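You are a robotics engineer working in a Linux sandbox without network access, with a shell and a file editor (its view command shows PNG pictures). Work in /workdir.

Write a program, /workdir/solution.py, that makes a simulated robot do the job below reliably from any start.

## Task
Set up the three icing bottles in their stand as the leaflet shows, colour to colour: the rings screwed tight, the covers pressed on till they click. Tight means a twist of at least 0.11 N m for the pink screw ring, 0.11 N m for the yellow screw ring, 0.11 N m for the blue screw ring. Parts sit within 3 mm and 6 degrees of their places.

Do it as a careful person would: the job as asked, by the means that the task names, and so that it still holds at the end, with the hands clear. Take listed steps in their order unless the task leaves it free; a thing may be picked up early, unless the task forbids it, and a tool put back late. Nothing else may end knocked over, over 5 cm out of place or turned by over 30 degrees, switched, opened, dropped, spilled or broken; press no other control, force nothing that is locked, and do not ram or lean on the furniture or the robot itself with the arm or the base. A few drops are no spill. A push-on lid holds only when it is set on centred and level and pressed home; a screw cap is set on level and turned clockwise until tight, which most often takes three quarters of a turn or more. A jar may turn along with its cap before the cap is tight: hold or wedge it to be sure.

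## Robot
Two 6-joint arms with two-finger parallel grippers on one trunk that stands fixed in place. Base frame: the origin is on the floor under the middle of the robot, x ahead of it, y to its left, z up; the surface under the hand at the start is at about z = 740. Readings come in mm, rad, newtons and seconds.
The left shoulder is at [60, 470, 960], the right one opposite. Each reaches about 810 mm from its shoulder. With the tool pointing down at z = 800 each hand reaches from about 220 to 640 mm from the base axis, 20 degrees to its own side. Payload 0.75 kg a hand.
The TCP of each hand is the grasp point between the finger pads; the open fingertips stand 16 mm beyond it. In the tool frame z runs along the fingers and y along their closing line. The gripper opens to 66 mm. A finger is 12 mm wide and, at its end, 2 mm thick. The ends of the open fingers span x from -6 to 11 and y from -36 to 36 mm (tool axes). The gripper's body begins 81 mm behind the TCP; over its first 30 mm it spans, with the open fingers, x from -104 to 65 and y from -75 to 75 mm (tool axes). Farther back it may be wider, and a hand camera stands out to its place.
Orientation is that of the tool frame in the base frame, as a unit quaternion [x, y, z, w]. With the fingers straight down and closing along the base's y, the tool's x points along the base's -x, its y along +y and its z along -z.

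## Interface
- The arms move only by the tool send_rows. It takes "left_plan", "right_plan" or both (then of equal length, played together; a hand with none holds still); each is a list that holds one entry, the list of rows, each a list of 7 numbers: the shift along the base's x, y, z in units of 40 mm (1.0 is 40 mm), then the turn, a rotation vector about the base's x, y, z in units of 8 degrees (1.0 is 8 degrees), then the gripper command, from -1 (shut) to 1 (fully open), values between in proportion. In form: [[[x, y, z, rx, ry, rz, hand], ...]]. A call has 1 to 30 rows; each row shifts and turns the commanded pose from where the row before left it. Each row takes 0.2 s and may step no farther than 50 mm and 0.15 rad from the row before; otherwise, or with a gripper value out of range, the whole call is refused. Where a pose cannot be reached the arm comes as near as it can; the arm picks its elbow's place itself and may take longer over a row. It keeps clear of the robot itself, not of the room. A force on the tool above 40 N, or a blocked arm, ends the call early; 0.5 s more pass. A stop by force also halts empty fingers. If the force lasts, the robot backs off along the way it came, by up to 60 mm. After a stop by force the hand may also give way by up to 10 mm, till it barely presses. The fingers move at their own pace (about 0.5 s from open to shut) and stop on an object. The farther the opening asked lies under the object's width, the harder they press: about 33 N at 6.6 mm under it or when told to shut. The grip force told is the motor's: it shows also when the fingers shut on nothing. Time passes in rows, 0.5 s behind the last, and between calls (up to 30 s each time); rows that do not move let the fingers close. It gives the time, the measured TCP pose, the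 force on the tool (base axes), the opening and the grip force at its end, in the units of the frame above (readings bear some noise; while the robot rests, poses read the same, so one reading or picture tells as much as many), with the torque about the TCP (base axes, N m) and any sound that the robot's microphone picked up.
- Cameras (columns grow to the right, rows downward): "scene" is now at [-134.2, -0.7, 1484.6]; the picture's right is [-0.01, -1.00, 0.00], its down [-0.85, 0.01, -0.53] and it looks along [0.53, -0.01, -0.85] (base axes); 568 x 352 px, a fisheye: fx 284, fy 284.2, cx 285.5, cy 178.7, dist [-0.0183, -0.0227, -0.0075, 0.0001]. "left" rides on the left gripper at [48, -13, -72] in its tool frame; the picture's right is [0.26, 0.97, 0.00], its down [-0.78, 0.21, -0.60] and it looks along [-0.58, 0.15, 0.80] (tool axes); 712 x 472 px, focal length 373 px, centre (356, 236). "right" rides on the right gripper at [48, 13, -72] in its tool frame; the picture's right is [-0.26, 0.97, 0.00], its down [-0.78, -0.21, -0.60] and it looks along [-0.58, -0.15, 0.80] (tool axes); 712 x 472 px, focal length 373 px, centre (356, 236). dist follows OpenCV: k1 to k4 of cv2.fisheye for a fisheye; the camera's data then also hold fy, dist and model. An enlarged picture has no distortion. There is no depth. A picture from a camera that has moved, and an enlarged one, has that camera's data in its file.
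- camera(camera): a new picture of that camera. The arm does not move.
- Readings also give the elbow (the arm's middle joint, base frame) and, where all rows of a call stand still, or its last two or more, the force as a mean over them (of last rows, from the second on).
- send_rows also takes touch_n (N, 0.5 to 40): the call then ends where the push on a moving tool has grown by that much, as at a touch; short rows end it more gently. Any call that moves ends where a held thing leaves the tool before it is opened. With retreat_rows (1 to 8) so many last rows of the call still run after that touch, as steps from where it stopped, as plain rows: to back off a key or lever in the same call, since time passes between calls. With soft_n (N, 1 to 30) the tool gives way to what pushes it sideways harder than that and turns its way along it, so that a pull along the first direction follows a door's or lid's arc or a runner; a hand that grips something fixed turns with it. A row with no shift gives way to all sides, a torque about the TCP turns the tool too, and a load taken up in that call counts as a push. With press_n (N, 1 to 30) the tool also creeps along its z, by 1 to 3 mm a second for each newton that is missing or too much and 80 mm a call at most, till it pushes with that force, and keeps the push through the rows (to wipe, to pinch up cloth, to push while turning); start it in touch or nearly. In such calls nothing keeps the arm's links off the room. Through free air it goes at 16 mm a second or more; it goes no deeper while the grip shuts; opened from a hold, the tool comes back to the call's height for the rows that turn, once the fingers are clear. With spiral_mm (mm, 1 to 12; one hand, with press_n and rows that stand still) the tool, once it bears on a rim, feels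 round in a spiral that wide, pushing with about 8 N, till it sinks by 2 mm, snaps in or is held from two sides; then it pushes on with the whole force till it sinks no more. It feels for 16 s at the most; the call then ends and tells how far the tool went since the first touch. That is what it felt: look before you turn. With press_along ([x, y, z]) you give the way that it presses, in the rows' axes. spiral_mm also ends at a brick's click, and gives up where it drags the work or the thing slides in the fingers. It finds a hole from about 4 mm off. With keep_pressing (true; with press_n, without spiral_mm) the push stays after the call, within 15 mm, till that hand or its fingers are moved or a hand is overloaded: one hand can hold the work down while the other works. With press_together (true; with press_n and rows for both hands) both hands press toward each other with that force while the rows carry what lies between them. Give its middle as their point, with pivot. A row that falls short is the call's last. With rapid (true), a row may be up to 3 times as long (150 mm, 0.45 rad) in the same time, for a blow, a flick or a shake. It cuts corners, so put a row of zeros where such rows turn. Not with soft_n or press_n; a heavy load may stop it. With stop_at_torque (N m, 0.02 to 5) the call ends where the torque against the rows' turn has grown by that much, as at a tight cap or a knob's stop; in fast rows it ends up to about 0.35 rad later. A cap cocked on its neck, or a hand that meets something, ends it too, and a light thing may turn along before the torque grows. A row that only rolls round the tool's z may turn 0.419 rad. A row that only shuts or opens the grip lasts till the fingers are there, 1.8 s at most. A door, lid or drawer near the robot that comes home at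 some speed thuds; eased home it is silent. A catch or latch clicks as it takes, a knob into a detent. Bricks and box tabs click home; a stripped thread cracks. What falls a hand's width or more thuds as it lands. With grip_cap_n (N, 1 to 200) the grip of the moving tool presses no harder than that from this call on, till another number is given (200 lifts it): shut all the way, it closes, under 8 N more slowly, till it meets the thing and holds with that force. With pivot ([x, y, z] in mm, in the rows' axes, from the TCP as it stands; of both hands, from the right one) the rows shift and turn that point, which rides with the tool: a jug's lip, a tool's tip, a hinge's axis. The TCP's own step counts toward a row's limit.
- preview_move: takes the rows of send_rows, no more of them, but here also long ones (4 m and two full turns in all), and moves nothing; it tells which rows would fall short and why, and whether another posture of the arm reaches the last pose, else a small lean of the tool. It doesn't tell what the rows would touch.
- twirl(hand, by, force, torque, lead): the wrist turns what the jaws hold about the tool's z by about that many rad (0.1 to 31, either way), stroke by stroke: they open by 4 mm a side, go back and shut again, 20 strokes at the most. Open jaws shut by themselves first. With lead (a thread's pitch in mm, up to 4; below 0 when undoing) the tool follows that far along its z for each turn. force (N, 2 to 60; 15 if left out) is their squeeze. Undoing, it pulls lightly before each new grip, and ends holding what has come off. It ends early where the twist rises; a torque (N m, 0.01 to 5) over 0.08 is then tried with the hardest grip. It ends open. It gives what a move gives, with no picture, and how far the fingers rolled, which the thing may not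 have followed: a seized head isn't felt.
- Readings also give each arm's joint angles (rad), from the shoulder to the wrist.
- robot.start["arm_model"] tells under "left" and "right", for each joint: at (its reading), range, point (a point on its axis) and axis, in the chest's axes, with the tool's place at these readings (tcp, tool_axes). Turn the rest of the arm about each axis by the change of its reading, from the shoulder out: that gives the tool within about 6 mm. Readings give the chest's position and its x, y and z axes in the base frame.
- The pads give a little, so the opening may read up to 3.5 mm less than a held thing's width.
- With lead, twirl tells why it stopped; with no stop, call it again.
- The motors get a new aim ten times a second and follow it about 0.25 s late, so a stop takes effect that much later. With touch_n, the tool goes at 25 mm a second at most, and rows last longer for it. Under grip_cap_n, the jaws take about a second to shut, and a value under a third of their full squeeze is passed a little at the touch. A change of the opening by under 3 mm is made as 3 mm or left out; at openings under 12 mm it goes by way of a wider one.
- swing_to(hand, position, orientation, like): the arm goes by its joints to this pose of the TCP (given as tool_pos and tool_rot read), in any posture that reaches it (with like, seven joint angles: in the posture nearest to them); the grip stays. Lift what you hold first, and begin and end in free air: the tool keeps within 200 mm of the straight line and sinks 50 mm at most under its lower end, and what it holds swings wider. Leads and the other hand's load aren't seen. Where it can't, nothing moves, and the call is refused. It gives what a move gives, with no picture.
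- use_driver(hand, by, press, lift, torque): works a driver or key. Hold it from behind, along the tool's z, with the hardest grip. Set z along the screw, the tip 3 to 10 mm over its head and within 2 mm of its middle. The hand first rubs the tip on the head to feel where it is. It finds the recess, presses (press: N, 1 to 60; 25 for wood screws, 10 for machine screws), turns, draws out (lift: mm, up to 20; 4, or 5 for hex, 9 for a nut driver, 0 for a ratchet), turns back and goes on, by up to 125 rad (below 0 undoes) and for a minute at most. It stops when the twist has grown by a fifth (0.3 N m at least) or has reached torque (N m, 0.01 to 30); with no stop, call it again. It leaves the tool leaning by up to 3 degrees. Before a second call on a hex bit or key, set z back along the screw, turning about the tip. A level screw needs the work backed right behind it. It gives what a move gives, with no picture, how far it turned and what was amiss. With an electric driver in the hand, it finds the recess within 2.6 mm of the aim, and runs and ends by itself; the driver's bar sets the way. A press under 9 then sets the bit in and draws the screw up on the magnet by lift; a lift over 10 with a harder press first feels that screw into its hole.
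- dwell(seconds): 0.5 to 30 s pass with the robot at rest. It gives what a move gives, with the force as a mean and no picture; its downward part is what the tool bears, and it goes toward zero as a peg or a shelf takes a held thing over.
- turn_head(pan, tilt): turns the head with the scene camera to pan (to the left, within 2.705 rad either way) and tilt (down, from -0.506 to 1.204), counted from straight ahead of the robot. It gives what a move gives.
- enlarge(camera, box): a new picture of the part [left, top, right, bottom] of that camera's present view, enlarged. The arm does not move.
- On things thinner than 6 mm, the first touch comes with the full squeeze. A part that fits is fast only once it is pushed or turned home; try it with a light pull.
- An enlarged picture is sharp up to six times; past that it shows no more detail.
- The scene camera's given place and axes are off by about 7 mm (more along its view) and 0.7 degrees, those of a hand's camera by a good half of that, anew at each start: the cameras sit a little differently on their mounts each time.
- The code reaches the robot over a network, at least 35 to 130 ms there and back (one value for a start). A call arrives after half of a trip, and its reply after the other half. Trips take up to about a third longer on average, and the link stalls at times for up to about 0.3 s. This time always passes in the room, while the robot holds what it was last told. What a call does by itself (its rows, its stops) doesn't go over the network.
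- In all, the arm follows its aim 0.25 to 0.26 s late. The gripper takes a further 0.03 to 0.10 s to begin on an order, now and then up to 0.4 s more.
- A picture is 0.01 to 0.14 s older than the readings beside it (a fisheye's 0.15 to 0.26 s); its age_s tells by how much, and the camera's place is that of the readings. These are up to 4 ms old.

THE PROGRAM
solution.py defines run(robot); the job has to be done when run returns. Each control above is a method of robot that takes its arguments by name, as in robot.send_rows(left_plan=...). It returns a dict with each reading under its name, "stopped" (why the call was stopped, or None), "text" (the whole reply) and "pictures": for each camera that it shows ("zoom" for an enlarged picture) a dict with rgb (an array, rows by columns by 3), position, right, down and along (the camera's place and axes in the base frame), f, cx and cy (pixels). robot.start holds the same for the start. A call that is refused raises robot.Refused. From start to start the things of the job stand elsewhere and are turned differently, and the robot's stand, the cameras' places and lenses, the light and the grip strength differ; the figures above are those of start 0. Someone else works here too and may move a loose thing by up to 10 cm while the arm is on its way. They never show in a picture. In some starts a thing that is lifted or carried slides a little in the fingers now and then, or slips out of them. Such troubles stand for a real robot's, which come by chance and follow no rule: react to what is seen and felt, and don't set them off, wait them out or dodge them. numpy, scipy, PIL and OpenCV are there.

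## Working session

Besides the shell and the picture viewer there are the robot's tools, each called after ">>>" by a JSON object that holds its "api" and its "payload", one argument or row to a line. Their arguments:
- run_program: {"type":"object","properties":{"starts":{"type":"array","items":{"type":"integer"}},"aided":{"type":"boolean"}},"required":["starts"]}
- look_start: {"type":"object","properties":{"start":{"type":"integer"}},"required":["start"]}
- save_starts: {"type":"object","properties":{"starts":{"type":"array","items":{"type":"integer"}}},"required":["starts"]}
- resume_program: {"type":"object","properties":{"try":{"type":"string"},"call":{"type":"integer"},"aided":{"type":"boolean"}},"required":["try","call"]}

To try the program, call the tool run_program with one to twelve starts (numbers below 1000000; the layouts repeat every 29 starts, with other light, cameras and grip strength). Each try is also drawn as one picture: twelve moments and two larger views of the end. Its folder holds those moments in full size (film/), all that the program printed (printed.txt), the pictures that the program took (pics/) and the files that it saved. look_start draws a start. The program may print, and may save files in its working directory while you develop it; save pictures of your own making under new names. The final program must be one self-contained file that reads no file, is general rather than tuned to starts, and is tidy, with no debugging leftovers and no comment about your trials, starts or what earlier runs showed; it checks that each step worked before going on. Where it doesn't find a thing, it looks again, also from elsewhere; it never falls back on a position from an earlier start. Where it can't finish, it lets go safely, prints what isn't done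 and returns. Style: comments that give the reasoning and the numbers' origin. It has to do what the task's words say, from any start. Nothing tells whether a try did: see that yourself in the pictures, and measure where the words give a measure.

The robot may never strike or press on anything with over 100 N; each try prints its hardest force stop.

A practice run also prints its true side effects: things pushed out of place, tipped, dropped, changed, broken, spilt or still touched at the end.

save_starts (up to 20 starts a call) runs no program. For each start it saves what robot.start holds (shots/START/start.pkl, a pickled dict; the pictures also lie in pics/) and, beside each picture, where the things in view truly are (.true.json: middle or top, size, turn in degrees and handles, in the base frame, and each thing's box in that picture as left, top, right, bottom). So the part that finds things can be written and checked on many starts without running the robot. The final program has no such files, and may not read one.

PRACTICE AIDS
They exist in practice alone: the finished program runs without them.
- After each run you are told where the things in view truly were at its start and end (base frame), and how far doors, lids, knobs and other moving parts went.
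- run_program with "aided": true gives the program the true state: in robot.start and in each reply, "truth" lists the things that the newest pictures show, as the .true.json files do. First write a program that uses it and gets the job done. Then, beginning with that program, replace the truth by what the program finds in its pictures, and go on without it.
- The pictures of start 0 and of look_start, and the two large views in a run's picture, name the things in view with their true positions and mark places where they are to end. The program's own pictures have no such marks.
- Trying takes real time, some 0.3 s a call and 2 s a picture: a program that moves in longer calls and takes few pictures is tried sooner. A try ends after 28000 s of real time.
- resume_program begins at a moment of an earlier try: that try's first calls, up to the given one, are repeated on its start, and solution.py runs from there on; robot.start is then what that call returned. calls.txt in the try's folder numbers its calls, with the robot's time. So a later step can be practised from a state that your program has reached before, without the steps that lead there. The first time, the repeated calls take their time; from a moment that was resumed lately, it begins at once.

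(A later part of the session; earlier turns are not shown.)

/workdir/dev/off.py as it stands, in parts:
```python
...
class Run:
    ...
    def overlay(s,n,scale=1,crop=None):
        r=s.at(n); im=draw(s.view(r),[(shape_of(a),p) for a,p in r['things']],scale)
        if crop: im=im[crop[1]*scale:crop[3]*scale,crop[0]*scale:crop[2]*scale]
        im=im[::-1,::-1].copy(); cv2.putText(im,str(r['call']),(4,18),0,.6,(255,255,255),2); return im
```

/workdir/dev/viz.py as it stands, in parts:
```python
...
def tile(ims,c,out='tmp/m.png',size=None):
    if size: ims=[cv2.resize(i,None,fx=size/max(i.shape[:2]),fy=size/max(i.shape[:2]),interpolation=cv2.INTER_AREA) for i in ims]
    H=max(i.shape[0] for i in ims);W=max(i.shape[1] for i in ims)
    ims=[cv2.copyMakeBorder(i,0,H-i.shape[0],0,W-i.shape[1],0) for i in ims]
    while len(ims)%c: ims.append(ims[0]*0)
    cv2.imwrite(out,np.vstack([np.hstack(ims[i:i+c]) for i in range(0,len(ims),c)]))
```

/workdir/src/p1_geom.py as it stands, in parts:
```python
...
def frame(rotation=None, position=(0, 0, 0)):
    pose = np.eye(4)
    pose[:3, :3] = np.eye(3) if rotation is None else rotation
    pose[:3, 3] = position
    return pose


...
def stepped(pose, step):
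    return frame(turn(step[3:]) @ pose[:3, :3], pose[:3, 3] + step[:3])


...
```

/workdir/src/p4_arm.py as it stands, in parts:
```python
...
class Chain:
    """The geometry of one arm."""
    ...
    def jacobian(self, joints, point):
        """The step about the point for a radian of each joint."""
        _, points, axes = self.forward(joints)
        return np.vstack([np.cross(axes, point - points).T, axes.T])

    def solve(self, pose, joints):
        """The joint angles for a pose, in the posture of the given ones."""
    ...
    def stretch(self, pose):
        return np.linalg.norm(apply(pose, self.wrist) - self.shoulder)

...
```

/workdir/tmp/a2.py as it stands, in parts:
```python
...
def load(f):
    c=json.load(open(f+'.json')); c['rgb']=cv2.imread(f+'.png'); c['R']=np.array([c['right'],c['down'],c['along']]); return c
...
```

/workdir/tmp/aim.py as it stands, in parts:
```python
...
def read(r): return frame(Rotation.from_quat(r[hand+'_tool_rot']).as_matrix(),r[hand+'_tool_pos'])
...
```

```bash
cd /workdir && grep -v sight runs/026_start0/log.txt | grep -v "bottle stand\|\] total\|look right" | cut -c1-170 | head -100
```

```text
[1 831s]  grip 46.8 -> 47.0 0.1 F [-0.9, -1.5, 1.5] at [ 316.9  -126.86  851.58]  
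[2 835s]  move r 12 at [ 300.1 -148.7  913.1] err [-0.   0.6  2.9] dq [  1   0 -10   0  14  -2] F [3.8, 6.0, -0.5] op 47.0 
[2 835s] before at [ 300.08 -148.67  913.15] F [3.8, 6.0, -0.5] M [-0.11, 0.07, -0.01] op 47.0  
[3 836s] renewed at [ 299.36 -149.5   910.72] F [-1.6, -1.2, 0.4] M [0.11, -0.08, 0.02] op 47.0  
[4 838s]  move r 3 at [ 299.3 -148.8  924.2] err [0.2 1.  4. ] dq [ 0 -4 -8  3 10  0] F [3.4, 4.7, 0.5] op 44.0 
[6 842s]  move r 14 at [ 316.9 -129.1  864.6] err [ 1.  -1.4  0.2] dq [ -3   0  -1  -2   4 -10] F [1.3, 1.2, 2.0] op 44.0 
[12 850s]  home [ 1.  -1.5 18.2] -> [-0.1  0.8  0.4] 6 calls
[14 852s]  grip 0 -> 31.0 32.8 F [-2.9, -2.8, 3.0] at [ 316.21 -128.03  845.7 ]  
[14 852s]    TRUTH blue screw ring [316.0, -127.0, 847.0] yaw 131.0 tilt 0 [834.0, 860.0] 
[15 853s]  grip 42 -> 42.0 0.1 F [0.1, -0.3, 1.6] at [ 316.74 -128.42  845.3 ]  
[15 853s] q6 -0.08390367431569154
[16 857s] ROLL -2.62 got -2.604 at [ 316.4 -129.1  844.4] lean 0.5 F [-0.1, -0.4, 2.1] M [-0.06, 0.08, -0.05]  
[17 858s]  grip 0 -> 30.9 33.4 F [0.3, 0.4, 4.1] at [ 316.26 -128.89  844.31]  
[19 867s] ROLL 5.40 got 5.383 at [ 314.1 -127.1  842.9] lean 0.5 F [0.6, 3.7, 1.9] M [-0.04, 0.17, 0.06]  
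[20 867s]    TRUTH blue icing bottle [315.0, -127.0, 796.0] yaw 179.0 tilt 1 [754.0, 837.0] 
[20 867s]    TRUTH blue screw ring [314.0, -127.0, 845.0] yaw -179.0 tilt 1 [832.0, 858.0] 
[21 869s]  grip 42 -> 41.9 0.1 F [-0.9, -0.1, 1.2] at [ 316.29 -128.23  842.96]  
[23 878s] ROLL -5.39 got -5.381 at [ 315.8 -130.   842. ] lean 0.9 F [-2.0, -3.2, -0.1] M [0.14, -0.07, -0.02]  
[24 879s]  grip 0 -> 31.4 33.5 F [-2.0, -2.2, 0.0] at [ 315.52 -129.58  842.17]  
[26 888s] ROLL 5.40 got 5.381 at [ 314.4 -127.6  841.7] lean 0.7 F [1.0, 3.6, 0.9] M [-0.06, 0.05, 0.09]  
[27 888s]    TRUTH blue icing bottle [315.0, -127.0, 797.0] yaw 179.0 tilt 1 [755.0, 838.0] 
[27 888s]    TRUTH blue screw ring [315.0, -128.0, 843.0] yaw -123.0 tilt 1 [830.0, 856.0] 
[28 889s]  grip 42 -> 41.9 0.0 F [-0.9, 0.5, 0.2] at [ 315.46 -128.01  841.29]  
[30 898s] ROLL -5.40 got -5.388 at [ 316.3 -130.1  841.3] lean 1.0 F [-0.5, -1.4, 0.2] M [-0.05, -0.02, -0.01]  
[31 900s]  grip 0 -> 31.8 32.7 F [-0.4, 0.9, 2.2] at [ 315.84 -129.56  841.13]  
[33 909s] ROLL 5.40 got 5.386 at [ 314.6 -128.2  840.8] lean 0.8 F [0.4, 3.0, -0.4] M [0.06, 0.06, 0.1]  
[34 909s]    TRUTH blue icing bottle [316.0, -127.0, 797.0] yaw 179.0 tilt 1 [755.0, 838.0] 
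[34 909s]    TRUTH blue screw ring [315.0, -128.0, 841.0] yaw -70.0 tilt 1 [828.0, 854.0] 
[35 910s]  grip 42 -> 41.7 0.1 F [-0.1, -0.1, 0.4] at [ 315.36 -128.19  840.72]  
[37 920s] ROLL -5.40 got -5.388 at [ 315.9 -129.8  840.4] lean 1.1 F [-0.7, -1.9, 0.1] M [0.0, -0.06, -0.02]  
[38 921s]  grip 0 -> 31.9 32.5 F [1.5, 2.6, 6.0] at [ 315.81 -129.44  840.35]  
[39 924s] ROLL 1.60 got 1.593 at [ 314.4 -128.9  840.1] lean 1.0 F [-1.4, -0.5, -1.1] M [0.11, 0.14, 0.0]  
[40 924s]    TRUTH blue icing bottle [316.0, -128.0, 796.0] yaw 179.0 tilt 2 [754.0, 838.0] 
[40 924s]    TRUTH blue screw ring [315.0, -129.0, 839.0] yaw -162.0 tilt 2 [826.0, 853.0] 
[40 924s] CHECKPOINT 533 nearly tight
[41 925s] ROLL 0.06 got 0.063 at [ 314.4 -128.9  840.2] lean 1.1 F [-1.8, -1.1, 0.3] M [0.01, 0.05, 0.03]  
[42 926s] ROLL 0.06 got 0.061 at [ 314.3 -129.   840.1] lean 1.1 F [-1.4, 0.2, 0.5] M [-0.09, 0.27, 0.04]  
[43 926s]    TRUTH blue icing bottle [315.0, -128.0, 796.0] yaw 179.0 tilt 2 [754.0, 838.0] 
[43 926s]    TRUTH blue screw ring [315.0, -129.0, 839.0] yaw -169.0 tilt 2 [825.0, 853.0] 
[44 928s] ROLL 0.06 got 0.061 at [ 314.1 -128.9  840. ] lean 1.1 F [-2.3, -0.7, -0.5] M [0.22, 0.11, 0.02]  
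[45 929s] ROLL 0.06 got 0.055 at [ 314.  -128.9  839.9] lean 1.1 F [-0.2, 3.1, 2.9] M [-0.15, 0.3, 0.07]  
[46 929s]    TRUTH blue icing bottle [315.0, -128.0, 796.0] yaw 179.0 tilt 2 [754.0, 838.0] 
[46 929s]    TRUTH blue screw ring [314.0, -129.0, 839.0] yaw -176.0 tilt 2 [825.0, 853.0] 
[47 930s] ROLL 0.06 got 0.066 at [ 313.8 -128.8  839.8] lean 1.1 F [-0.6, 0.5, 1.5] M [-0.1, 0.17, 0.04]  
[48 931s] ROLL 0.06 got 0.064 at [ 313.8 -128.6  839.8] lean 1.1 F [-2.5, -1.2, -0.2] M [0.16, 0.12, 0.0]  
[49 931s]    TRUTH blue icing bottle [315.0, -127.0, 796.0] yaw 179.0 tilt 2 [754.0, 838.0] 
[49 931s]    TRUTH blue screw ring [314.0, -129.0, 839.0] yaw 177.0 tilt 2 [825.0, 853.0] 
[50 932s] ROLL 0.06 got 0.048 at [ 313.6 -128.7  839.7] lean 1.1 F [-2.1, 1.7, 1.3] M [-0.07, 0.25, 0.04]  
[51 933s] ROLL 0.06 got 0.068 at [ 313.6 -128.8  839.8] lean 1.2 F [-3.6, -0.8, 0.0] M [0.28, 0.06, 0.01]  
[52 933s]    TRUTH blue icing bottle [315.0, -128.0, 796.0] yaw 179.0 tilt 2 [754.0, 838.0] 
[52 933s]    TRUTH blue screw ring [313.0, -129.0, 839.0] yaw 170.0 tilt 2 [825.0, 853.0] 
[53 934s] ROLL 0.06 got 0.054 at [ 313.4 -128.7  839.8] lean 1.2 F [-1.6, 1.7, 0.2] M [-0.08, 0.22, 0.05]  
[54 936s] ROLL 0.06 got 0.062 at [ 313.3 -128.6  839.7] lean 1.2 F [-0.6, 2.5, 2.5] M [-0.1, 0.29, 0.06]  
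[55 936s]    TRUTH blue icing bottle [315.0, -127.0, 796.0] yaw 179.0 tilt 3 [754.0, 838.0] 
[55 936s]    TRUTH blue screw ring [313.0, -128.0, 839.0] yaw 163.0 tilt 3 [825.0, 853.0] 
[56 937s] ROLL 0.06 got 0.059 at [ 313.  -128.5  839.5] lean 1.1 F [-0.6, 3.0, 2.1] M [-0.09, 0.28, 0.06]  
[57 938s] ROLL 0.06 got 0.058 at [ 313.  -128.4  839.6] lean 1.1 F [-2.5, 0.6, 0.3] M [0.2, 0.12, 0.01]  
[58 938s]    TRUTH blue icing bottle [315.0, -127.0, 796.0] yaw 179.0 tilt 2 [754.0, 838.0] 
[58 938s]    TRUTH blue screw ring [313.0, -128.0, 839.0] yaw 157.0 tilt 2 [825.0, 852.0] 
[59 939s] ROLL 0.06 got 0.066 at [ 312.9 -128.3  839.6] lean 1.1 F [-3.4, 0.5, 0.2] M [0.19, 0.14, 0.07]  
[60 940s] ROLL 0.06 got 0.056 at [ 312.7 -128.   839.5] lean 1.1 F [-2.8, 1.3, -0.9] M [0.19, 0.17, 0.1]  
[61 940s]    TRUTH blue icing bottle [315.0, -127.0, 796.0] yaw 179.0 tilt 3 [754.0, 838.0] 
[61 940s]    TRUTH blue screw ring [313.0, -128.0, 839.0] yaw 150.0 tilt 3 [825.0, 852.0] 
[62 941s] ROLL 0.06 got 0.054 at [ 312.5 -128.1  839.6] lean 1.2 F [-3.2, -0.4, -0.3] M [0.3, -0.05, 0.18]  
[63 942s] ROLL 0.06 got 0.052 at [ 312.7 -127.8  839.6] lean 1.1 F [1.2, 2.4, 1.8] M [-0.08, 0.26, 0.22]  
[64 942s]    TRUTH blue icing bottle [315.0, -127.0, 796.0] yaw 179.0 tilt 2 [754.0, 838.0] 
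[64 942s]    TRUTH blue screw ring [313.0, -127.0, 839.0] yaw 144.0 tilt 2 [825.0, 852.0] 
[65 944s] ROLL 0.06 got 0.063 at [ 312.7 -128.   839.5] lean 1.2 F [-2.9, -0.5, -0.6] M [0.28, -0.06, 0.21]  
[66 945s] ROLL 0.06 got 0.060 at [ 312.7 -127.8  839.5] lean 1.1 F [-0.5, 3.4, -0.2] M [0.15, 0.22, 0.22]  
[67 945s]    TRUTH blue icing bottle [315.0, -127.0, 796.0] yaw 178.0 tilt 2 [754.0, 838.0] 
[67 945s]    TRUTH blue screw ring [313.0, -127.0, 839.0] yaw 137.0 tilt 2 [825.0, 852.0] 
[68 946s] ROLL 0.06 got 0.054 at [ 312.8 -127.8  839.6] lean 1.1 F [-2.0, 1.4, 0.6] M [0.25, 0.0, 0.27]  
[69 947s] ROLL 0.06 got 0.066 at [ 313.  -127.8  839.7] lean 1.1 F [-1.7, 0.7, 0.7] M [0.25, 0.06, 0.28]  
[70 947s]    TRUTH blue icing bottle [315.0, -127.0, 796.0] yaw 178.0 tilt 2 [754.0, 838.0] 
[70 947s]    TRUTH blue screw ring [313.0, -127.0, 839.0] yaw 130.0 tilt 2 [825.0, 852.0] 
[71 948s] ROLL 0.06 got 0.050 at [ 313.5 -128.4  839.7] lean 1.2 F [-2.1, -1.7, -0.2] M [0.24, 0.0, 0.34]  
[72 949s] ROLL 0.06 got 0.063 at [ 313.9 -128.3  839.7] lean 1.1 F [-2.4, 0.3, -0.3] M [0.2, -0.05, 0.31]  
[73 949s]    TRUTH blue icing bottle [316.0, -127.0, 796.0] yaw 177.0 tilt 0 [755.0, 837.0] 
[73 949s]    TRUTH blue screw ring [315.0, -127.0, 838.0] yaw 129.0 tilt 0 [826.0, 851.0] 
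[74 950s] ROLL 0.06 got 0.064 at [ 313.7 -128.3  839.6] lean 1.2 F [-0.8, 1.2, 0.4] M [-0.02, 0.13, 0.19]  
[75 951s] ROLL 0.06 got 0.060 at [ 313.3 -128.4  839.6] lean 1.2 F [-0.7, 1.6, 2.3] M [-0.09, 0.18, 0.29]  
[76 951s]    TRUTH blue icing bottle [316.0, -126.0, 796.0] yaw 177.0 tilt 1 [754.0, 837.0] 
[76 951s]    TRUTH blue screw ring [317.0, -126.0, 838.0] yaw 129.0 tilt 1 [825.0, 851.0] 
[77 953s] ROLL 0.06 got 0.052 at [ 313.6 -128.2  839.4] lean 1.1 F [-1.3, 1.7, -0.2] M [0.13, 0.01, 0.27]  
[78 954s] ROLL 0.06 got 0.059 at [ 313.5 -128.2  839.5] lean 1.1 F [-2.1, 1.1, -0.5] M [0.25, -0.11, 0.39]  
[79 954s]    TRUTH blue icing bottle [316.0, -127.0, 795.0] yaw 177.0 tilt 0 [754.0, 837.0] 
[79 954s]    TRUTH blue screw ring [316.0, -127.0, 838.0] yaw 129.0 tilt 0 [825.0, 851.0] 
[80 955s] ROLL 0.06 got 0.054 at [ 313.7 -128.2  839.4] lean 1.1 F [0.7, 3.6, 5.7] M [-0.12, 0.16, 0.45]  
[81 956s] ROLL 0.06 got 0.051 at [ 313.2 -128.3  839.4] lean 1.2 F [-2.4, -0.1, 0.2] M [0.05, -0.1, 0.53]  
[82 956s]    TRUTH blue icing bottle [316.0, -127.0, 795.0] yaw 177.0 tilt 0 [754.0, 836.0] 
[82 956s]    TRUTH blue screw ring [316.0, -127.0, 838.0] yaw 129.0 tilt 0 [825.0, 851.0] 
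[83 957s] ROLL 0.06 got 0.065 at [ 312.7 -128.2  839.3] lean 1.2 F [-1.0, 2.5, 3.8] M [-0.1, 0.19, 0.49]  
[84 958s] ROLL 0.06 got 0.068 at [ 312.  -128.   839.2] lean 1.3 F [-3.3, 0.6, 5.5] M [0.01, 0.07, 0.38]  
[85 958s]    TRUTH blue icing bottle [316.0, -126.0, 795.0] yaw 177.0 tilt 1 [754.0, 837.0] 
[85 958s]    TRUTH blue screw ring [317.0, -126.0, 838.0] yaw 130.0 tilt 1 [825.0, 851.0] 
[86 960s] ROLL 0.06 got 0.068 at [ 310.9 -127.4  839.3] lean 1.3 F [-3.8, 0.3, 4.5] M [0.08, -0.01, 0.26]  
[87 961s] ROLL 0.06 got 0.052 at [ 310.4 -127.3  839.4] lean 1.4 F [-6.2, -0.6, 4.0] M [0.26, -0.06, 0.35]  
[88 961s]    TRUTH blue icing bottle [317.0, -127.0, 795.0] yaw 178.0 tilt 1 [754.0, 837.0] 
[88 961s]    TRUTH blue screw ring [318.0, -127.0, 838.0] yaw 130.0 tilt 1 [825.0, 851.0] 
[89 962s] ROLL 0.06 got 0.047 at [ 310.  -127.1  839.6] lean 1.6 F [-5.2, 0.9, 5.5] M [-0.01, 0.0, 0.51]  
```

```bash
cd /workdir && grep -v sight runs/026_start0/log.txt | grep -v "bottle stand\|\] total\|look right" | cut -c1-220 | tail -n +101 | grep -v "icing bottle"
```

```text
[90 963s] ROLL 0.06 got 0.067 at [ 309.3 -126.7  839.7] lean 1.5 F [-4.1, 0.7, 5.6] M [0.04, -0.01, 0.42]  
[91 963s]    TRUTH blue screw ring [318.0, -126.0, 838.0] yaw 130.0 tilt 2 [825.0, 852.0] 
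[92 964s] ROLL 0.06 got 0.062 at [ 308.7 -126.3  839.6] lean 1.6 F [-5.8, 1.4, 4.0] M [0.15, 0.07, 0.33]  
[93 965s] ROLL 0.06 got 0.082 at [ 308.5 -125.7  839.6] lean 1.4 F [-4.8, 2.1, 3.7] M [0.16, 0.06, 0.15]  
[94 965s]    TRUTH blue screw ring [320.0, -127.0, 838.0] yaw 131.0 tilt 3 [824.0, 852.0] 
[95 967s] ROLL 0.06 got 0.051 at [ 308.  -125.3  839.8] lean 1.4 F [-5.6, 4.1, 2.2] M [0.07, 0.07, 0.29]  
[96 968s] ROLL 0.06 got 0.054 at [ 307.6 -124.4  839.9] lean 1.4 F [-6.7, 1.3, 1.5] M [0.15, -0.07, 0.34]  
[97 968s]    TRUTH blue screw ring [320.0, -127.0, 838.0] yaw 131.0 tilt 3 [824.0, 853.0] 
[98 969s] ROLL 0.06 got 0.068 at [ 307.  -124.   839.9] lean 1.5 F [-5.3, 5.3, 1.8] M [0.02, -0.01, 0.22]  
[99 970s] ROLL 0.06 got 0.065 at [ 307.1 -123.1  840. ] lean 1.3 F [-5.6, 6.1, 5.8] M [0.01, 0.06, 0.2]  
[100 970s]    TRUTH blue screw ring [321.0, -128.0, 839.0] yaw 131.0 tilt 4 [824.0, 853.0] 
[101 971s] ROLL -0.06 got -0.028 at [ 307.  -122.8  840.3] lean 1.3 F [-5.8, 5.2, 7.2] M [-0.02, -0.08, -0.22]  
[102 972s]  grip 42 -> 42.0 0.0 F [1.4, 1.3, 0.4] at [ 315.33 -128.91  840.28]  
[103 972s]    TRUTH blue screw ring [317.0, -127.0, 838.0] yaw 131.0 tilt 0 [825.0, 850.0] 
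[104 973s]  grip 46.8 -> 47.0 0.0 F [-0.2, -0.1, 0.5] at [ 316.43 -129.86  840.18]  
[105 978s]  move r 14 at [ 293.3 -113.9  919.9] err [2.6 5.  8.5] dq [  2  -4 -24  -1  10  -9] F [2.8, 3.3, -1.5] op 47.0 
[106 983s]  move r 20 at [ 595.3 -118.   832.2] err [ 0.1  3.5 -3.8] dq [ -12   25  -46  103   54 -103] F [1.4, 0.4, 1.7] op 50.0 
[108 987s]  move r 9 at [624.3 -89.  813.8] err [ 4.6 16.9 13.8] dq [  5   8 -45  85 -10  19] F [0.2, -0.9, 1.7] op 50.0 
[120 1002s]  home [ 4.6 17.9 32. ] -> [-0.6  0.2  0.9] 12 calls
[122 1004s]  grip 0 -> 29.4 33.0 F [0.7, 1.2, 2.2] at [ 620.16 -107.3   781.71]  
[123 1006s]  move r 5 at [ 632.  -101.   803.3] err [11.9  6.3  9.5] dq [  0  23 -69 -16  18  32] F [-0.5, 0.1, -4.0] op 29.4 
[124 1008s]  move r 4 at [650.5 -88.8 844.7] err [18.4 12.2 16.5] dq [   0   42 -112    7    8   -8] F [-2.6, -0.4, -2.4] op 29.4 
[125 1008s]    TRUTH blue nozzle cover [654.0, -85.0, 837.0] yaw 89.0 tilt 7 [817.0, 857.0] 
[126 1015s]  move r 23 at [ 308.1 -129.8  926.2] err [-1.6  0.4 -7.7] dq [ 4 17  4 -8 -5  8] F [1.8, 4.8, -0.5] op 29.3 
[128 1018s]  move r 7 at [ 310.4 -131.1  898.5] err [-0.2 -1.  -4.4] dq [-4  8  3  3 -7 -3] F [-0.4, 1.0, 1.8] op 29.3 
[133 1024s]  home [-0.4 -1.1 13.6] -> [ 0.1  1.4 -0.1] 5 calls
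[135 1027s]  move r 8 at [ 308.5 -127.2  903.1] err [-1.5  2.2  0.3] dq [ 3  0 -2  7 -6 -9] F [0.4, 1.3, 2.6] op 29.3 
[141 1035s]  home [-1.6  2.3 18.3] -> [-0.7  0.4 -0.6] 6 calls
[142 1035s]    TRUTH blue nozzle cover [313.0, -127.0, 876.0] yaw 82.0 tilt 0 [857.0, 894.0] 
[142 1035s] MISS [-0.5   0.38 11.71] lean 0.4487929348317313
[142 1035s] CHECKPOINT 635 above cover
[143 1038s]  feel 19.7 5 True moved [ 1.5  1.9 -7.1] F [0.2, -0.2, 1.8] 
[143 1038s] LOWER [1.27 2.48 4.66]
[144 1038s]    TRUTH blue nozzle cover [315.0, -125.0, 869.0] yaw 82.0 tilt 1 [850.0, 887.0] 
[145 1041s] PRESS 8 at [ 312.79 -124.32  877.25] F [-0.6, -3.1, 11.7] M [-0.16, -0.17, 0.01] op 29.3  
[145 1041s] [3.34 5.57 4.6 ]
[146 1041s]    TRUTH blue nozzle cover [317.0, -122.0, 869.0] yaw 83.0 tilt 1 [850.0, 887.0] 
[147 1044s] PRESS 14 at [ 314.62 -123.36  877.24] F [-3.1, -4.9, 16.9] M [-0.44, -0.03, -0.25] op 29.3  
[147 1044s] [5.45 6.84 4.69]
[148 1044s]    TRUTH blue nozzle cover [319.0, -121.0, 869.0] yaw 83.0 tilt 2 [850.0, 887.0] 
[149 1047s] PRESS 20 at [ 317.28 -120.82  876.24] F [-3.7, -6.2, 21.6] M [-0.45, -0.21, -0.16] op 29.7  
[149 1047s] [8.58 9.73 3.83]
[150 1047s]    TRUTH blue nozzle cover [321.0, -119.0, 869.0] yaw 83.0 tilt 3 [850.0, 888.0] 
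[151 1050s] PRESS 28 at [ 320.42 -118.61  870.21] F [-7.5, -11.2, 33.7] M [-0.62, -0.2, -0.25] op 29.6  
[151 1050s] [12.14 12.42 -2.04]
[152 1050s]    TRUTH blue nozzle cover [323.0, -117.0, 869.0] yaw 81.0 tilt 5 [850.0, 889.0] 
[153 1052s]  relaxed at [ 312.72 -126.61  870.77] F [2.9, 0.5, 5.2] M [0.04, -0.13, 0.15] op 29.5  
[154 1054s]  grip 44.0 -> 44.5 0.1 F [-0.2, -0.3, 0.3] at [ 312.88 -126.47  870.98]  
[155 1057s]  move r 10 at [ 287.2 -133.2  925.8] err [0.2 3.9 8.4] dq [  6 -11 -15   9  13   8] F [3.2, 4.5, -1.0] op 44.5 
[156 1057s]    TRUTH blue nozzle cover [312.0, -123.0, 865.0] yaw 82.0 tilt 15 [842.0, 888.0] 
[156 1057s]    FULL {'name': 'blue nozzle cover', 'centre': [312.0, -123.0, 865.0], 'size': [30.0, 30.0, 36.0], 'yaw': 82.0, 'tilt': 15, 'foot_top_z': [842.0, 888.0]}
```

View /workdir/runs/026_start0/film.png

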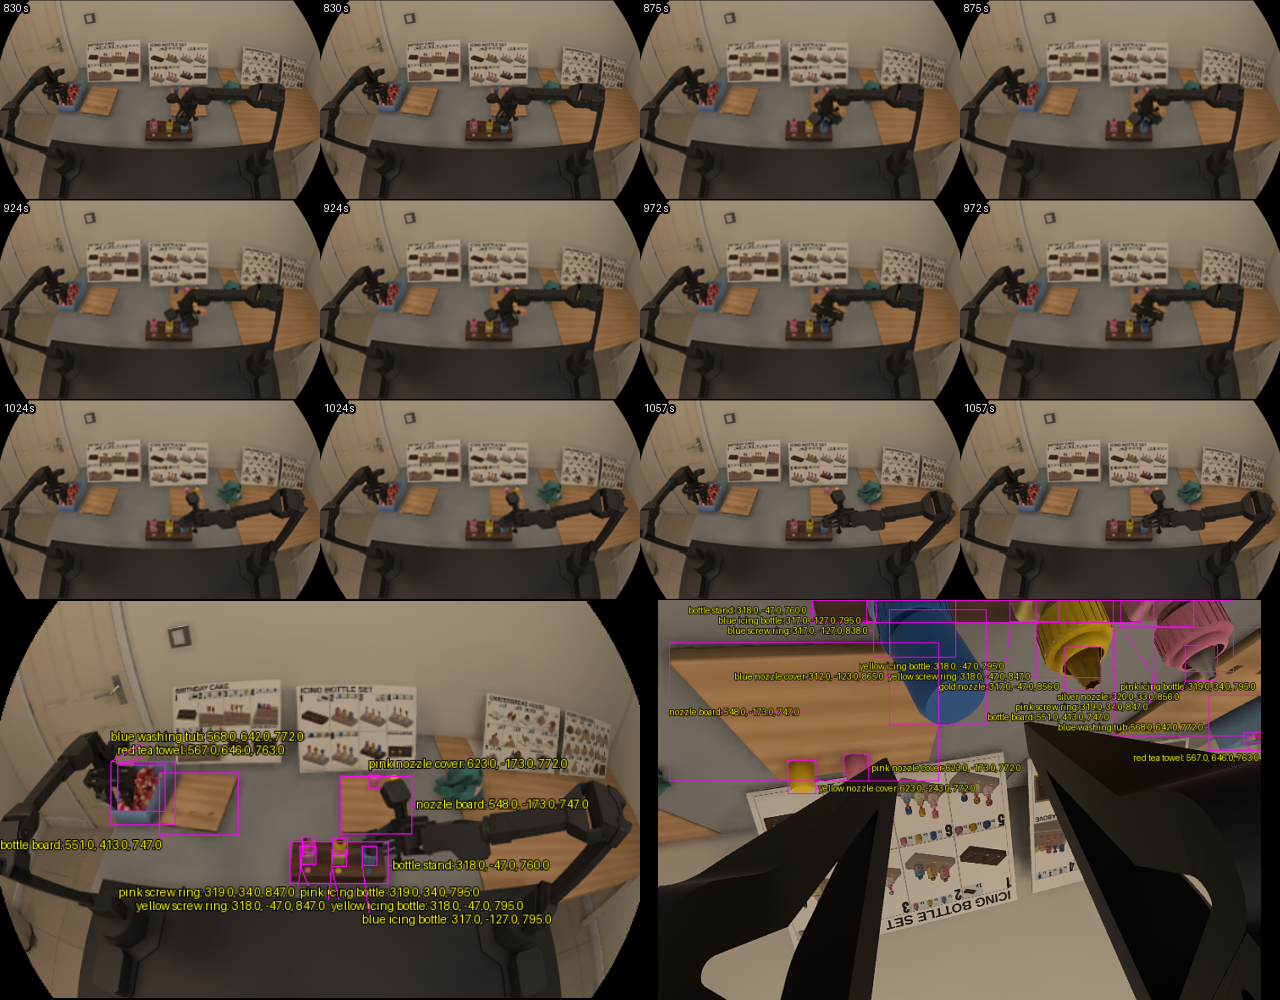

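```bash
cd /workdir && grep "sight\|MISS" runs/026_start0/log.txt | grep -v "yellow\|pink\|gold\|silver" | cut -c1-200 | awk -F'[[ ]' '$2>=104 || $2<42' | tail -62; cat > tmp/o.py <<'E'
exec(open('dev/off.py').read())
R=Run(sys.argv[1]); tile([R.overlay(int(n),1) for n in sys.argv[2:]],2)
E
python3 tmp/o.py 026_start0 121 127 134 142
```

```text
[5 838s]    sight blue ring  sup 0.88 len 212 chi 3.1 miss [-0.37 -0.26  2.83] [ 0.29 -0.06  0.34] -> [-0.45  0.86 80.13]
[5 838s]    sight blue bottle  sup 0.97 len 91 chi 1.5 miss [0.34 0.23 1.05] [ 0.02  0.15 -0.24] -> [80.1  -0.23 14.53]
[5 838s]    sight black nozzle  NONE
[5 838s]    sight stand  sup 0.88 len 607 chi 14.9 miss [0.39 2.03 0.07] [ 0.44  0.08 -0.02] -> [317.29 -47.05 741.06]
[5 838s]    sight black nozzle  NONE
[13 850s]    sight blue ring  sup 0.90 len 177 chi 2.9 miss [-1.31  0.07  0.82] [ 0.43 -0.15 -0.18] -> [ 0.22 -0.13 80.28]
[13 850s]    sight blue bottle  sup 0.98 len 77 chi 0.4 miss [-0.09  0.16  0.4 ] [ 0.12  0.02 -0.18] -> [80.14 -0.22 14.53]
[13 850s]    sight black nozzle  NONE
[13 850s]    sight stand  sup 0.91 len 380 chi 4.1 miss [-0.6   0.31 -0.09] [0.08 0.45 0.02] -> [317.13 -46.94 741.09]
[13 850s]    sight black nozzle  NONE
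[20 867s]    sight blue ring  sup 0.86 len 106 chi 3.6 miss [-1.22  0.37  1.22] [-0.19 -0.5   0.06] -> [ 0.3  -0.29 78.72]
[20 867s]    sight black nozzle  sup 0.69 len 48 chi 9.1 miss [-1.86 -1.91  0.23] [ 0.13 -0.21  0.05] -> [ 0.45 -0.49 84.71]
[20 867s]    sight stand  sup 0.86 len 242 chi 6.3 miss [ 0.06 -0.03 -0.26] [-0.06 -0.76  0.12] -> [316.59 -47.01 741.06]
[27 888s]    sight blue ring  sup 0.85 len 105 chi 1.1 miss [-0.45 -0.26  2.19] [ 0.08 -0.32  0.27] -> [ 0.2   0.05 77.19]
[27 888s]    sight black nozzle  sup 0.79 len 54 chi 9.8 miss [-0.13 -1.68  0.9 ] [-0.3  -0.28 -0.04] -> [ 0.56 -0.51 85.18]
[27 888s]    sight stand  sup 0.84 len 211 chi 9.2 miss [-1.06  0.5  -0.48] [ 0.21 -0.03  0.11] -> [316.49 -47.18 741.06]
[34 909s]    sight blue ring  sup 0.62 len 108 chi 6.0 miss [-0.24 -1.95  0.65] [-0.12 -0.91 -0.81] -> [ 0.47  0.15 73.87]
[34 909s]    sight black nozzle  sup 0.75 len 59 chi 1.7 miss [-0.68 -0.18 -0.35] [ 0.06 -0.02  0.03] -> [ 0.6  -0.48 85.24]
[34 909s]    sight stand  sup 0.86 len 240 chi 9.1 miss [-0.33  0.72  0.23] [ 0.01 -0.63  0.09] -> [316.31 -47.26 741.03]
[40 924s]    sight blue ring  sup 0.64 len 121 chi 7.3 miss [-0.94 -1.37  1.06] [1.01 0.65 0.04] -> [ 1.26 -0.01 71.94]
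[40 924s]    sight blue bottle  sup 0.89 len 92 chi 6.1 miss [1.19 0.5  0.31] [ 0.19 -0.29 -0.1 ] -> [80.13 -0.14 14.58]
[40 924s]    sight black nozzle  sup 0.74 len 69 chi 4.9 miss [ 0.57 -1.31  0.43] [ 0.33 -0.09  0.11] -> [ 0.66 -0.4  85.16]
[40 924s]    sight stand  sup 0.85 len 453 chi 22.5 miss [0.35 2.11 0.47] [ 0.23 -0.03 -0.16] -> [316.24 -47.35 741.01]
[107 983s]    sight blue cover  sup 0.90 len 209 chi 6.4 miss [ 2.41  1.07 -1.61] [  0.05  -0.05 -12.92] -> [ 623.54 -103.36  753.55]
[121 1002s]    sight blue cover  sup 0.94 len 203 chi 4.7 miss [-1.03  1.08 -1.04] [ 0.1  -0.01  1.67] -> [ 623.17 -102.73  753.53]
[125 1008s]    sight blue cover HELD sup 0.94 len 152 chi 9.6 miss [0.33 1.   0.94] [3.24 1.34 2.38] -> [12.9  -0.98 24.94]
[127 1015s]    sight blue cover HELD sup 0.96 len 152 chi 1.8 miss [ 0.04  0.3  -0.03] [1.15 0.24 0.15] -> [12.85 -0.85 25.02]
[127 1015s]    sight black nozzle  sup 0.84 len 68 chi 7.3 miss [1.24 1.1  0.37] [-0.39  0.08  0.2 ] -> [ 0.63 -0.46 85.25]
[127 1015s]    sight stand  sup 0.94 len 90 chi 2.0 miss [0.54 0.13 0.11] [ 0.13 -0.02  0.01] -> [317.23 -47.42 741.03]
[134 1024s]    sight blue cover HELD sup 0.91 len 153 chi 0.8 miss [-0.34  0.03  0.04] [ 0.7   0.32 -0.09] -> [12.91 -0.79 24.96]
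[134 1024s]    sight blue ring  sup 0.77 len 121 chi 9.4 miss [0.89 1.39 0.43] [-0.08 -0.63  1.2 ] -> [ 1.45 -0.45 71.96]
[134 1024s]    sight stand  sup 0.96 len 110 chi 1.8 miss [0.61 0.06 0.05] [ 0.08  0.01 -0.08] -> [316.69 -46.7  740.97]
[142 1035s]    sight blue cover HELD sup 0.91 len 153 chi 0.5 miss [-0.24  0.02  0.08] [ 0.58  0.23 -0.19] -> [12.93 -0.75 24.92]
[142 1035s]    sight blue ring  sup 0.90 len 108 chi 4.9 miss [0.52 0.9  0.28] [0.   0.13 1.53] -> [ 1.34 -0.41 72.12]
[142 1035s]    sight stand  sup 0.96 len 110 chi 1.7 miss [ 0.73  0.06 -0.09] [0.07 0.03 0.03] -> [316.52 -46.58 740.94]
[142 1035s] MISS [-0.5   0.38 11.71] lean 0.4487929348317313
[156 1057s]    sight blue cover  NONE
[156 1057s]    sight stand  sup 0.95 len 113 chi 2.4 miss [ 0.79  0.29 -0.12] [ 0.04  0.02 -0.03] -> [317.15 -46.75 740.92]
[156 1057s]    sight blue cover  NONE
```

View /workdir/tmp/m.png

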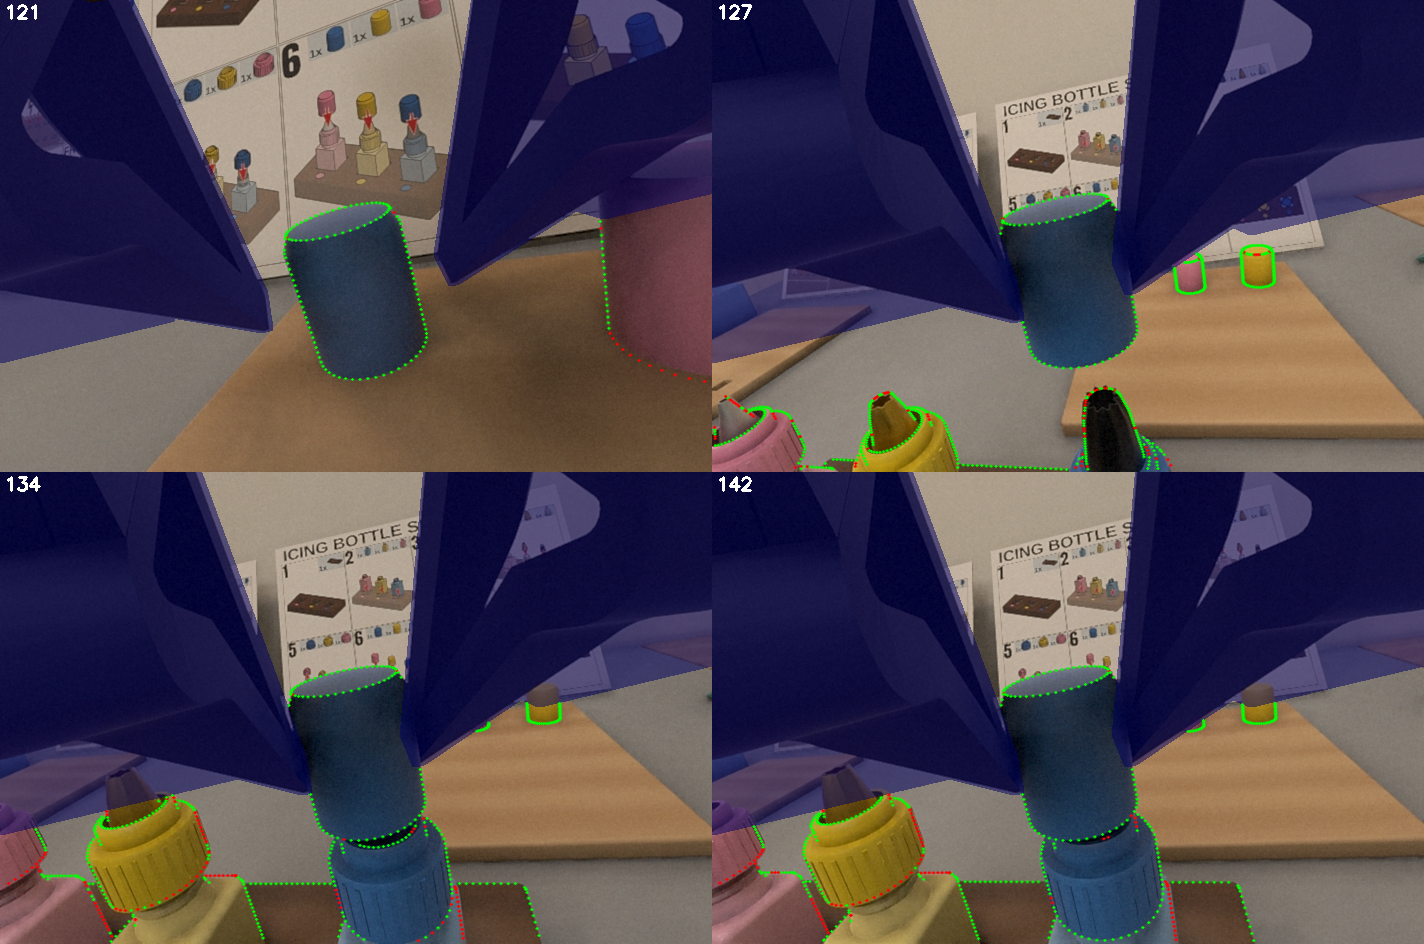

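```bash
cd /workdir && cat > tmp/aim.py <<'E'
exec(open('dev/off.py').read())
R=Run(sys.argv[1]); hand=sys.argv[2]; ch=Chain(pickle.load(open('runs/020_start0/calls.pkl','rb'))[0],hand)
def read(r): return frame(Rotation.from_quat(r[hand+'_tool_rot']).as_matrix(),r[hand+'_tool_pos'])
aim=None; q0=None
for i,(n,k,r) in enumerate(R.calls):
    if n=='swing_to': aim=frame(Rotation.from_quat(k['orientation']).as_matrix(),k['position'])
    elif n!='send_rows' or hand+'_plan' not in k or aim is None: continue
    else:
      for row in k[hand+'_plan'][0]:
        aim=stepped(aim,np.r_[np.array(row[:3])*40,np.radians(np.array(row[3:6])*8)])
    q=np.array(r[hand+'_joint angles'])[Chain.JOINTS]
    if r['stopped']: break
    d=ch.solve(aim,q)-q; J=ch.jacobian(q,read(r)[:3,3]); tau=J.T@np.r_[np.array(r[hand+'_force'])/1000,r[hand+'_moment']]
    if q0 is not None and not 20<i<102: print(i+1,'aim-q',np.round(d*1000).astype(int),'moved',np.round((q-q0)*1000).astype(int),'tau',tau.round(2),'q',q.round(1),'st %.0f'%ch.stretch(read(r)))
    q0=q
E
python3 tmp/aim.py 026_start0 right | cut -c1-200
```

```text
4 aim-q [ -4 -39   2   2  -7  -5] moved [ -3 -26 -11  11  19  -9] tau [ 0.05 -0.22 -1.78  0.   -0.98 -0.02] q [ 0.9  0.2  1.7  0.   1.2 -0.1] st 433
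6 aim-q [ 0 -2  2 -1 -6  5] moved [  -4  168  -36   -5 -124  -10] tau [-0.15 -0.87 -0.98 -0.04 -0.2   0.01] q [ 0.9  0.4  1.7  0.   1.  -0.1] st 441
7 aim-q [ 3 -3  3 -1 -2  7] moved [  2  10   3   0 -16   2] tau [-0.15 -1.34 -1.17  0.01 -0.12  0.03] q [ 0.9  0.4  1.7  0.   1.  -0.1] st 440
8 aim-q [ 1 -3  2 -1 -4  8] moved [ 3  5  4  0 -7  1] tau [-0.18 -1.39 -1.05 -0.03 -0.03  0.  ] q [ 0.9  0.4  1.7  0.   1.  -0.1] st 439
9 aim-q [ 1 -4  2 -1 -5  7] moved [ 0  6  1  0 -5  0] tau [ 0.45 -0.75 -0.58  0.19  0.05 -0.01] q [ 0.9  0.4  1.7  0.   1.  -0.1] st 439
10 aim-q [ 1 -2 -2 -1 -5  7] moved [ 0  3  6  0 -7  0] tau [-0.05 -0.74 -0.69 -0.01 -0.03 -0.02] q [ 0.9  0.4  1.7  0.   1.  -0.1] st 438
11 aim-q [ 1  0 -2 -1 -4 -2] moved [ 0  4  0  0 -7  9] tau [-0.04 -0.76 -0.8   0.04 -0.12  0.01] q [ 0.9  0.4  1.7  0.   1.  -0.1] st 438
12 aim-q [-4  0 -1  0 -1 -7] moved [ 0  5  1  0 -9  0] tau [-0.01 -1.15 -1.11  0.06 -0.15  0.02] q [ 0.9  0.4  1.7  0.   1.  -0.1] st 437
14 aim-q [-4 -2 -1  0 -3 -7] moved [0 2 0 0 2 0] tau [ 0.28 -1.05  0.47  0.1   0.58 -0.  ] q [ 0.9  0.4  1.7  0.   1.  -0.1] st 437
15 aim-q [-1 -2 -1 -3 -3  0] moved [-3  0  0  3  0 -7] tau [-0.08 -0.62 -0.29 -0.06  0.08 -0.03] q [ 0.9  0.4  1.7  0.   1.  -0.1] st 437
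16 aim-q [ -1  -3  -3  -1  -3 -12] moved [    0     1     2    -3    -2 -2604] tau [-0.12 -0.76 -0.29  0.03  0.17  0.05] q [ 0.9  0.4  1.7  0.   1.  -2.7] st 437
17 aim-q [-1 -3 -3 -1 -2 -9] moved [ 0  0  0  0 -1 -3] tau [-0.05 -1.71 -1.11  0.05  0.    0.05] q [ 0.9  0.4  1.7  0.   1.  -2.7] st 437
18 aim-q [-6 -8 -3 -4 -2 11] moved [   5    4    0    5    1 4133] tau [ 0.41 -0.43 -0.84  0.14 -0.31 -0.06] q [0.9 0.4 1.7 0.  1.  1.4] st 437
19 aim-q [-6 -8 -3 -3  0  9] moved [   0    0    0   -2   -3 1249] tau [ 0.79 -1.06 -1.55  0.37 -0.52 -0.06] q [0.9 0.4 1.7 0.  1.  2.7] st 437
21 aim-q [-3 -8 -3 -3  0  7] moved [-3  0  0  0  0  2] tau [ 0.28 -0.47 -0.1   0.14  0.1  -0.  ] q [0.9 0.4 1.7 0.  1.  2.7] st 437
104 aim-q [  1 -13  -5  -2   3   4] moved [ 0  0  0 -9  0  5] tau [ 0.05 -0.14  0.    0.05  0.09 -0.01] q [0.9 0.4 1.7 0.  1.  1.2] st 437
105 aim-q [  6 -38   1  -5   5  10] moved [  65 -133  -86    0  201   56] tau [-0.25  0.34 -1.03 -0.1  -0.99  0.02] q [1.  0.3 1.6 0.  1.2 1.3] st 454
106 aim-q [  0  -6   5 -11 -16  14] moved [ -424   503  -434   101  -660 -1484] tau [-0.24 -1.12 -0.92 -0.07 -0.28 -0.05] q [ 0.6  0.8  1.2  0.1  0.5 -0.2] st 530
108 aim-q [  4  -9   2 -14 -16  19] moved [  17  152 -196  -17  -33  123] tau [-0.57 -0.95 -0.43 -0.11 -0.01 -0.03] q [ 0.6  1.   1.   0.1  0.5 -0.1] st 556
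109 aim-q [ -1 -28  10 -14 -16  17] moved [-12   0  58  35 -45 -44] tau [-0.1  -1.1  -1.66 -0.   -0.79 -0.03] q [ 0.6  1.   1.1  0.1  0.5 -0.1] st 549
110 aim-q [ -1 -30   2 -15 -14  18] moved [-11   0  26  23 -16 -30] tau [ 0.03 -0.47 -1.4   0.01 -0.72 -0.02] q [ 0.6  1.   1.1  0.2  0.4 -0.1] st 545
111 aim-q [ -1 -23  -5 -18 -11  19] moved [-3  0  2  7 -5 -7] tau [-0.13 -0.51 -0.73 -0.01 -0.26 -0.01] q [ 0.6  1.   1.1  0.2  0.4 -0.1] st 545
112 aim-q [ -1 -18  -6 -16 -13  18] moved [ 0  0  0  0 -2 -1] tau [-0.   -0.05  0.43 -0.06  0.36 -0.05] q [ 0.6  1.   1.1  0.2  0.4 -0.1] st 546
113 aim-q [  1 -13  -5 -17 -12  20] moved [-2  0 -2  3 -5 -4] tau [-0.33 -0.38 -0.09 -0.08  0.09 -0.04] q [ 0.5  1.   1.1  0.2  0.4 -0.1] st 545
114 aim-q [  5 -10  -3 -23 -12  27] moved [ 2  0  2 -2 -7  5] tau [-0.25 -0.61 -0.55  0.05 -0.16  0.05] q [ 0.6  1.   1.1  0.2  0.4 -0.1] st 546
115 aim-q [  7 -12  -2 -21 -14  26] moved [ 0  2  7 -1 -7  0] tau [-0.79 -1.46 -1.44 -0.05 -0.56  0.01] q [ 0.6  1.   1.1  0.2  0.4 -0.1] st 545
116 aim-q [  6  -9  -1 -22 -14  27] moved [ 2  0  2  1 -7  0] tau [ 0.44 -0.73 -0.78  0.07 -0.23 -0.  ] q [ 0.6  1.   1.1  0.2  0.4 -0.1] st 544
117 aim-q [  6  -7   4 -19 -15  23] moved [ 0  0  1  0 -6  0] tau [-0.01 -0.9  -0.75 -0.   -0.22 -0.01] q [ 0.6  1.   1.1  0.2  0.4 -0.1] st 544
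118 aim-q [  5  -5  -1 -20 -15  23] moved [ 1  0 11  4 -8 -3] tau [-0.17 -1.06 -1.08 -0.04 -0.41 -0.04] q [ 0.6  1.   1.1  0.2  0.4 -0.1] st 542
119 aim-q [  1  -2  -4 -20 -13  24] moved [ -3   1   0  12  -2 -18] tau [ 0.04 -1.05 -0.51  0.   -0.02 -0.  ] q [ 0.6  1.   1.1  0.2  0.4 -0.2] st 542
120 aim-q [  0   1  -5 -18 -14  25] moved [ 0  0  0  0  0 -3] tau [ 0.7  -1.91 -0.43  0.04  0.23 -0.04] q [ 0.6  1.   1.1  0.2  0.4 -0.2] st 543
122 aim-q [  0  -3  -5 -20  -9  25] moved [ 0  4  0  2 -5  0] tau [ 0.47 -1.52 -1.06  0.05 -0.27 -0.04] q [ 0.6  1.   1.1  0.2  0.4 -0.2] st 543
123 aim-q [  1 -49  -9   2 -10  -1] moved [  0  -2 -67 -25  38  40] tau [ 0.22  2.61  1.54 -0.    0.4   0.01] q [ 0.6  1.   1.1  0.2  0.4 -0.1] st 551
124 aim-q [  0 -50  -8  -9  -6  12] moved [   0   -2 -115   -7   54    7] tau [0.73 1.81 1.45 0.07 0.56 0.02] q [ 0.6  1.   0.9  0.2  0.5 -0.1] st 565
126 aim-q [  4 -26   2 -18  -5  21] moved [ 565 -914 1205 -946   74 1377] tau [ 0.48  0.13 -1.42 -0.11 -0.69  0.03] q [ 1.1  0.   2.1 -0.8  0.6  1.3] st 341
128 aim-q [  2   7   1 -24  -3  27] moved [  -7   61   34 -127  -63  143] tau [ 0.32 -0.74 -0.79 -0.04 -0.18  0.04] q [ 1.1  0.1  2.2 -0.9  0.5  1.4] st 332
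129 aim-q [  2   5   1 -29  -5  32] moved [  0  12   2 -12  -4  14] tau [ 0.16 -0.78 -0.09 -0.04  0.2  -0.04] q [ 1.1  0.1  2.2 -0.9  0.5  1.4] st 332
130 aim-q [  6   2   0 -23  -4  28] moved [  0  11   0 -18  -3  21] tau [-0.16 -0.43  0.01 -0.02  0.28  0.  ] q [ 1.1  0.1  2.2 -0.9  0.5  1.4] st 332
131 aim-q [  6   5   0 -24  -4  29] moved [  2   5   0 -12  -4  16] tau [-0.32 -0.69 -0.23 -0.07  0.33  0.02] q [ 1.1  0.1  2.2 -1.   0.5  1.5] st 332
132 aim-q [  4   5   3 -32  -6  35] moved [ 2  5  0 -7 -2 10] tau [-0.05 -0.78 -0.65 -0.09  0.1   0.03] q [ 1.1  0.1  2.2 -1.   0.5  1.5] st 332
133 aim-q [  4   2   5 -27  -4  33] moved [  0   9   2 -19  -7  18] tau [-0.26 -0.68 -0.8  -0.14  0.1   0.02] q [ 1.1  0.1  2.2 -1.   0.5  1.5] st 331
135 aim-q [  1   4   5 -34   0  39] moved [  7 -47 -11  73  27 -87] tau [ 0.06 -1.06 -1.22 -0.17 -0.1   0.03] q [ 1.1  0.1  2.2 -0.9  0.5  1.4] st 334
136 aim-q [  4   7   4 -34   1  42] moved [-11   5  11 -24 -16  19] tau [ 0.31 -1.   -1.1  -0.09 -0.16  0.04] q [ 1.1  0.1  2.2 -0.9  0.5  1.4] st 331
137 aim-q [  9   5   4 -33   3  39] moved [  2  12   2 -21  -4  31] tau [ 0.12 -1.01 -0.75 -0.07 -0.    0.04] q [ 1.1  0.1  2.2 -1.   0.5  1.4] st 331
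138 aim-q [  9   7   1 -32   2  38] moved [  2   4   5 -16  -3  19] tau [ 0.1  -0.75 -0.95 -0.12 -0.07  0.02] q [ 1.1  0.1  2.2 -1.   0.5  1.5] st 330
139 aim-q [  7   9   0 -35   2  44] moved [  2   5   2 -10  -4   9] tau [-0.11 -0.76 -0.7  -0.07  0.08  0.05] q [ 1.1  0.1  2.2 -1.   0.5  1.5] st 330
140 aim-q [  7   9   1 -35   2  40] moved [  0   7   1 -14  -5  19] tau [-0.29 -0.44 -0.23 -0.06  0.26  0.01] q [ 1.1  0.1  2.2 -1.   0.5  1.5] st 329
141 aim-q [  7   7   2 -35   3  44] moved [  0   9   0 -14  -5  12] tau [ 0.04 -0.61 -0.53 -0.06  0.04  0.01] q [ 1.1  0.1  2.2 -1.   0.5  1.5] st 329
```

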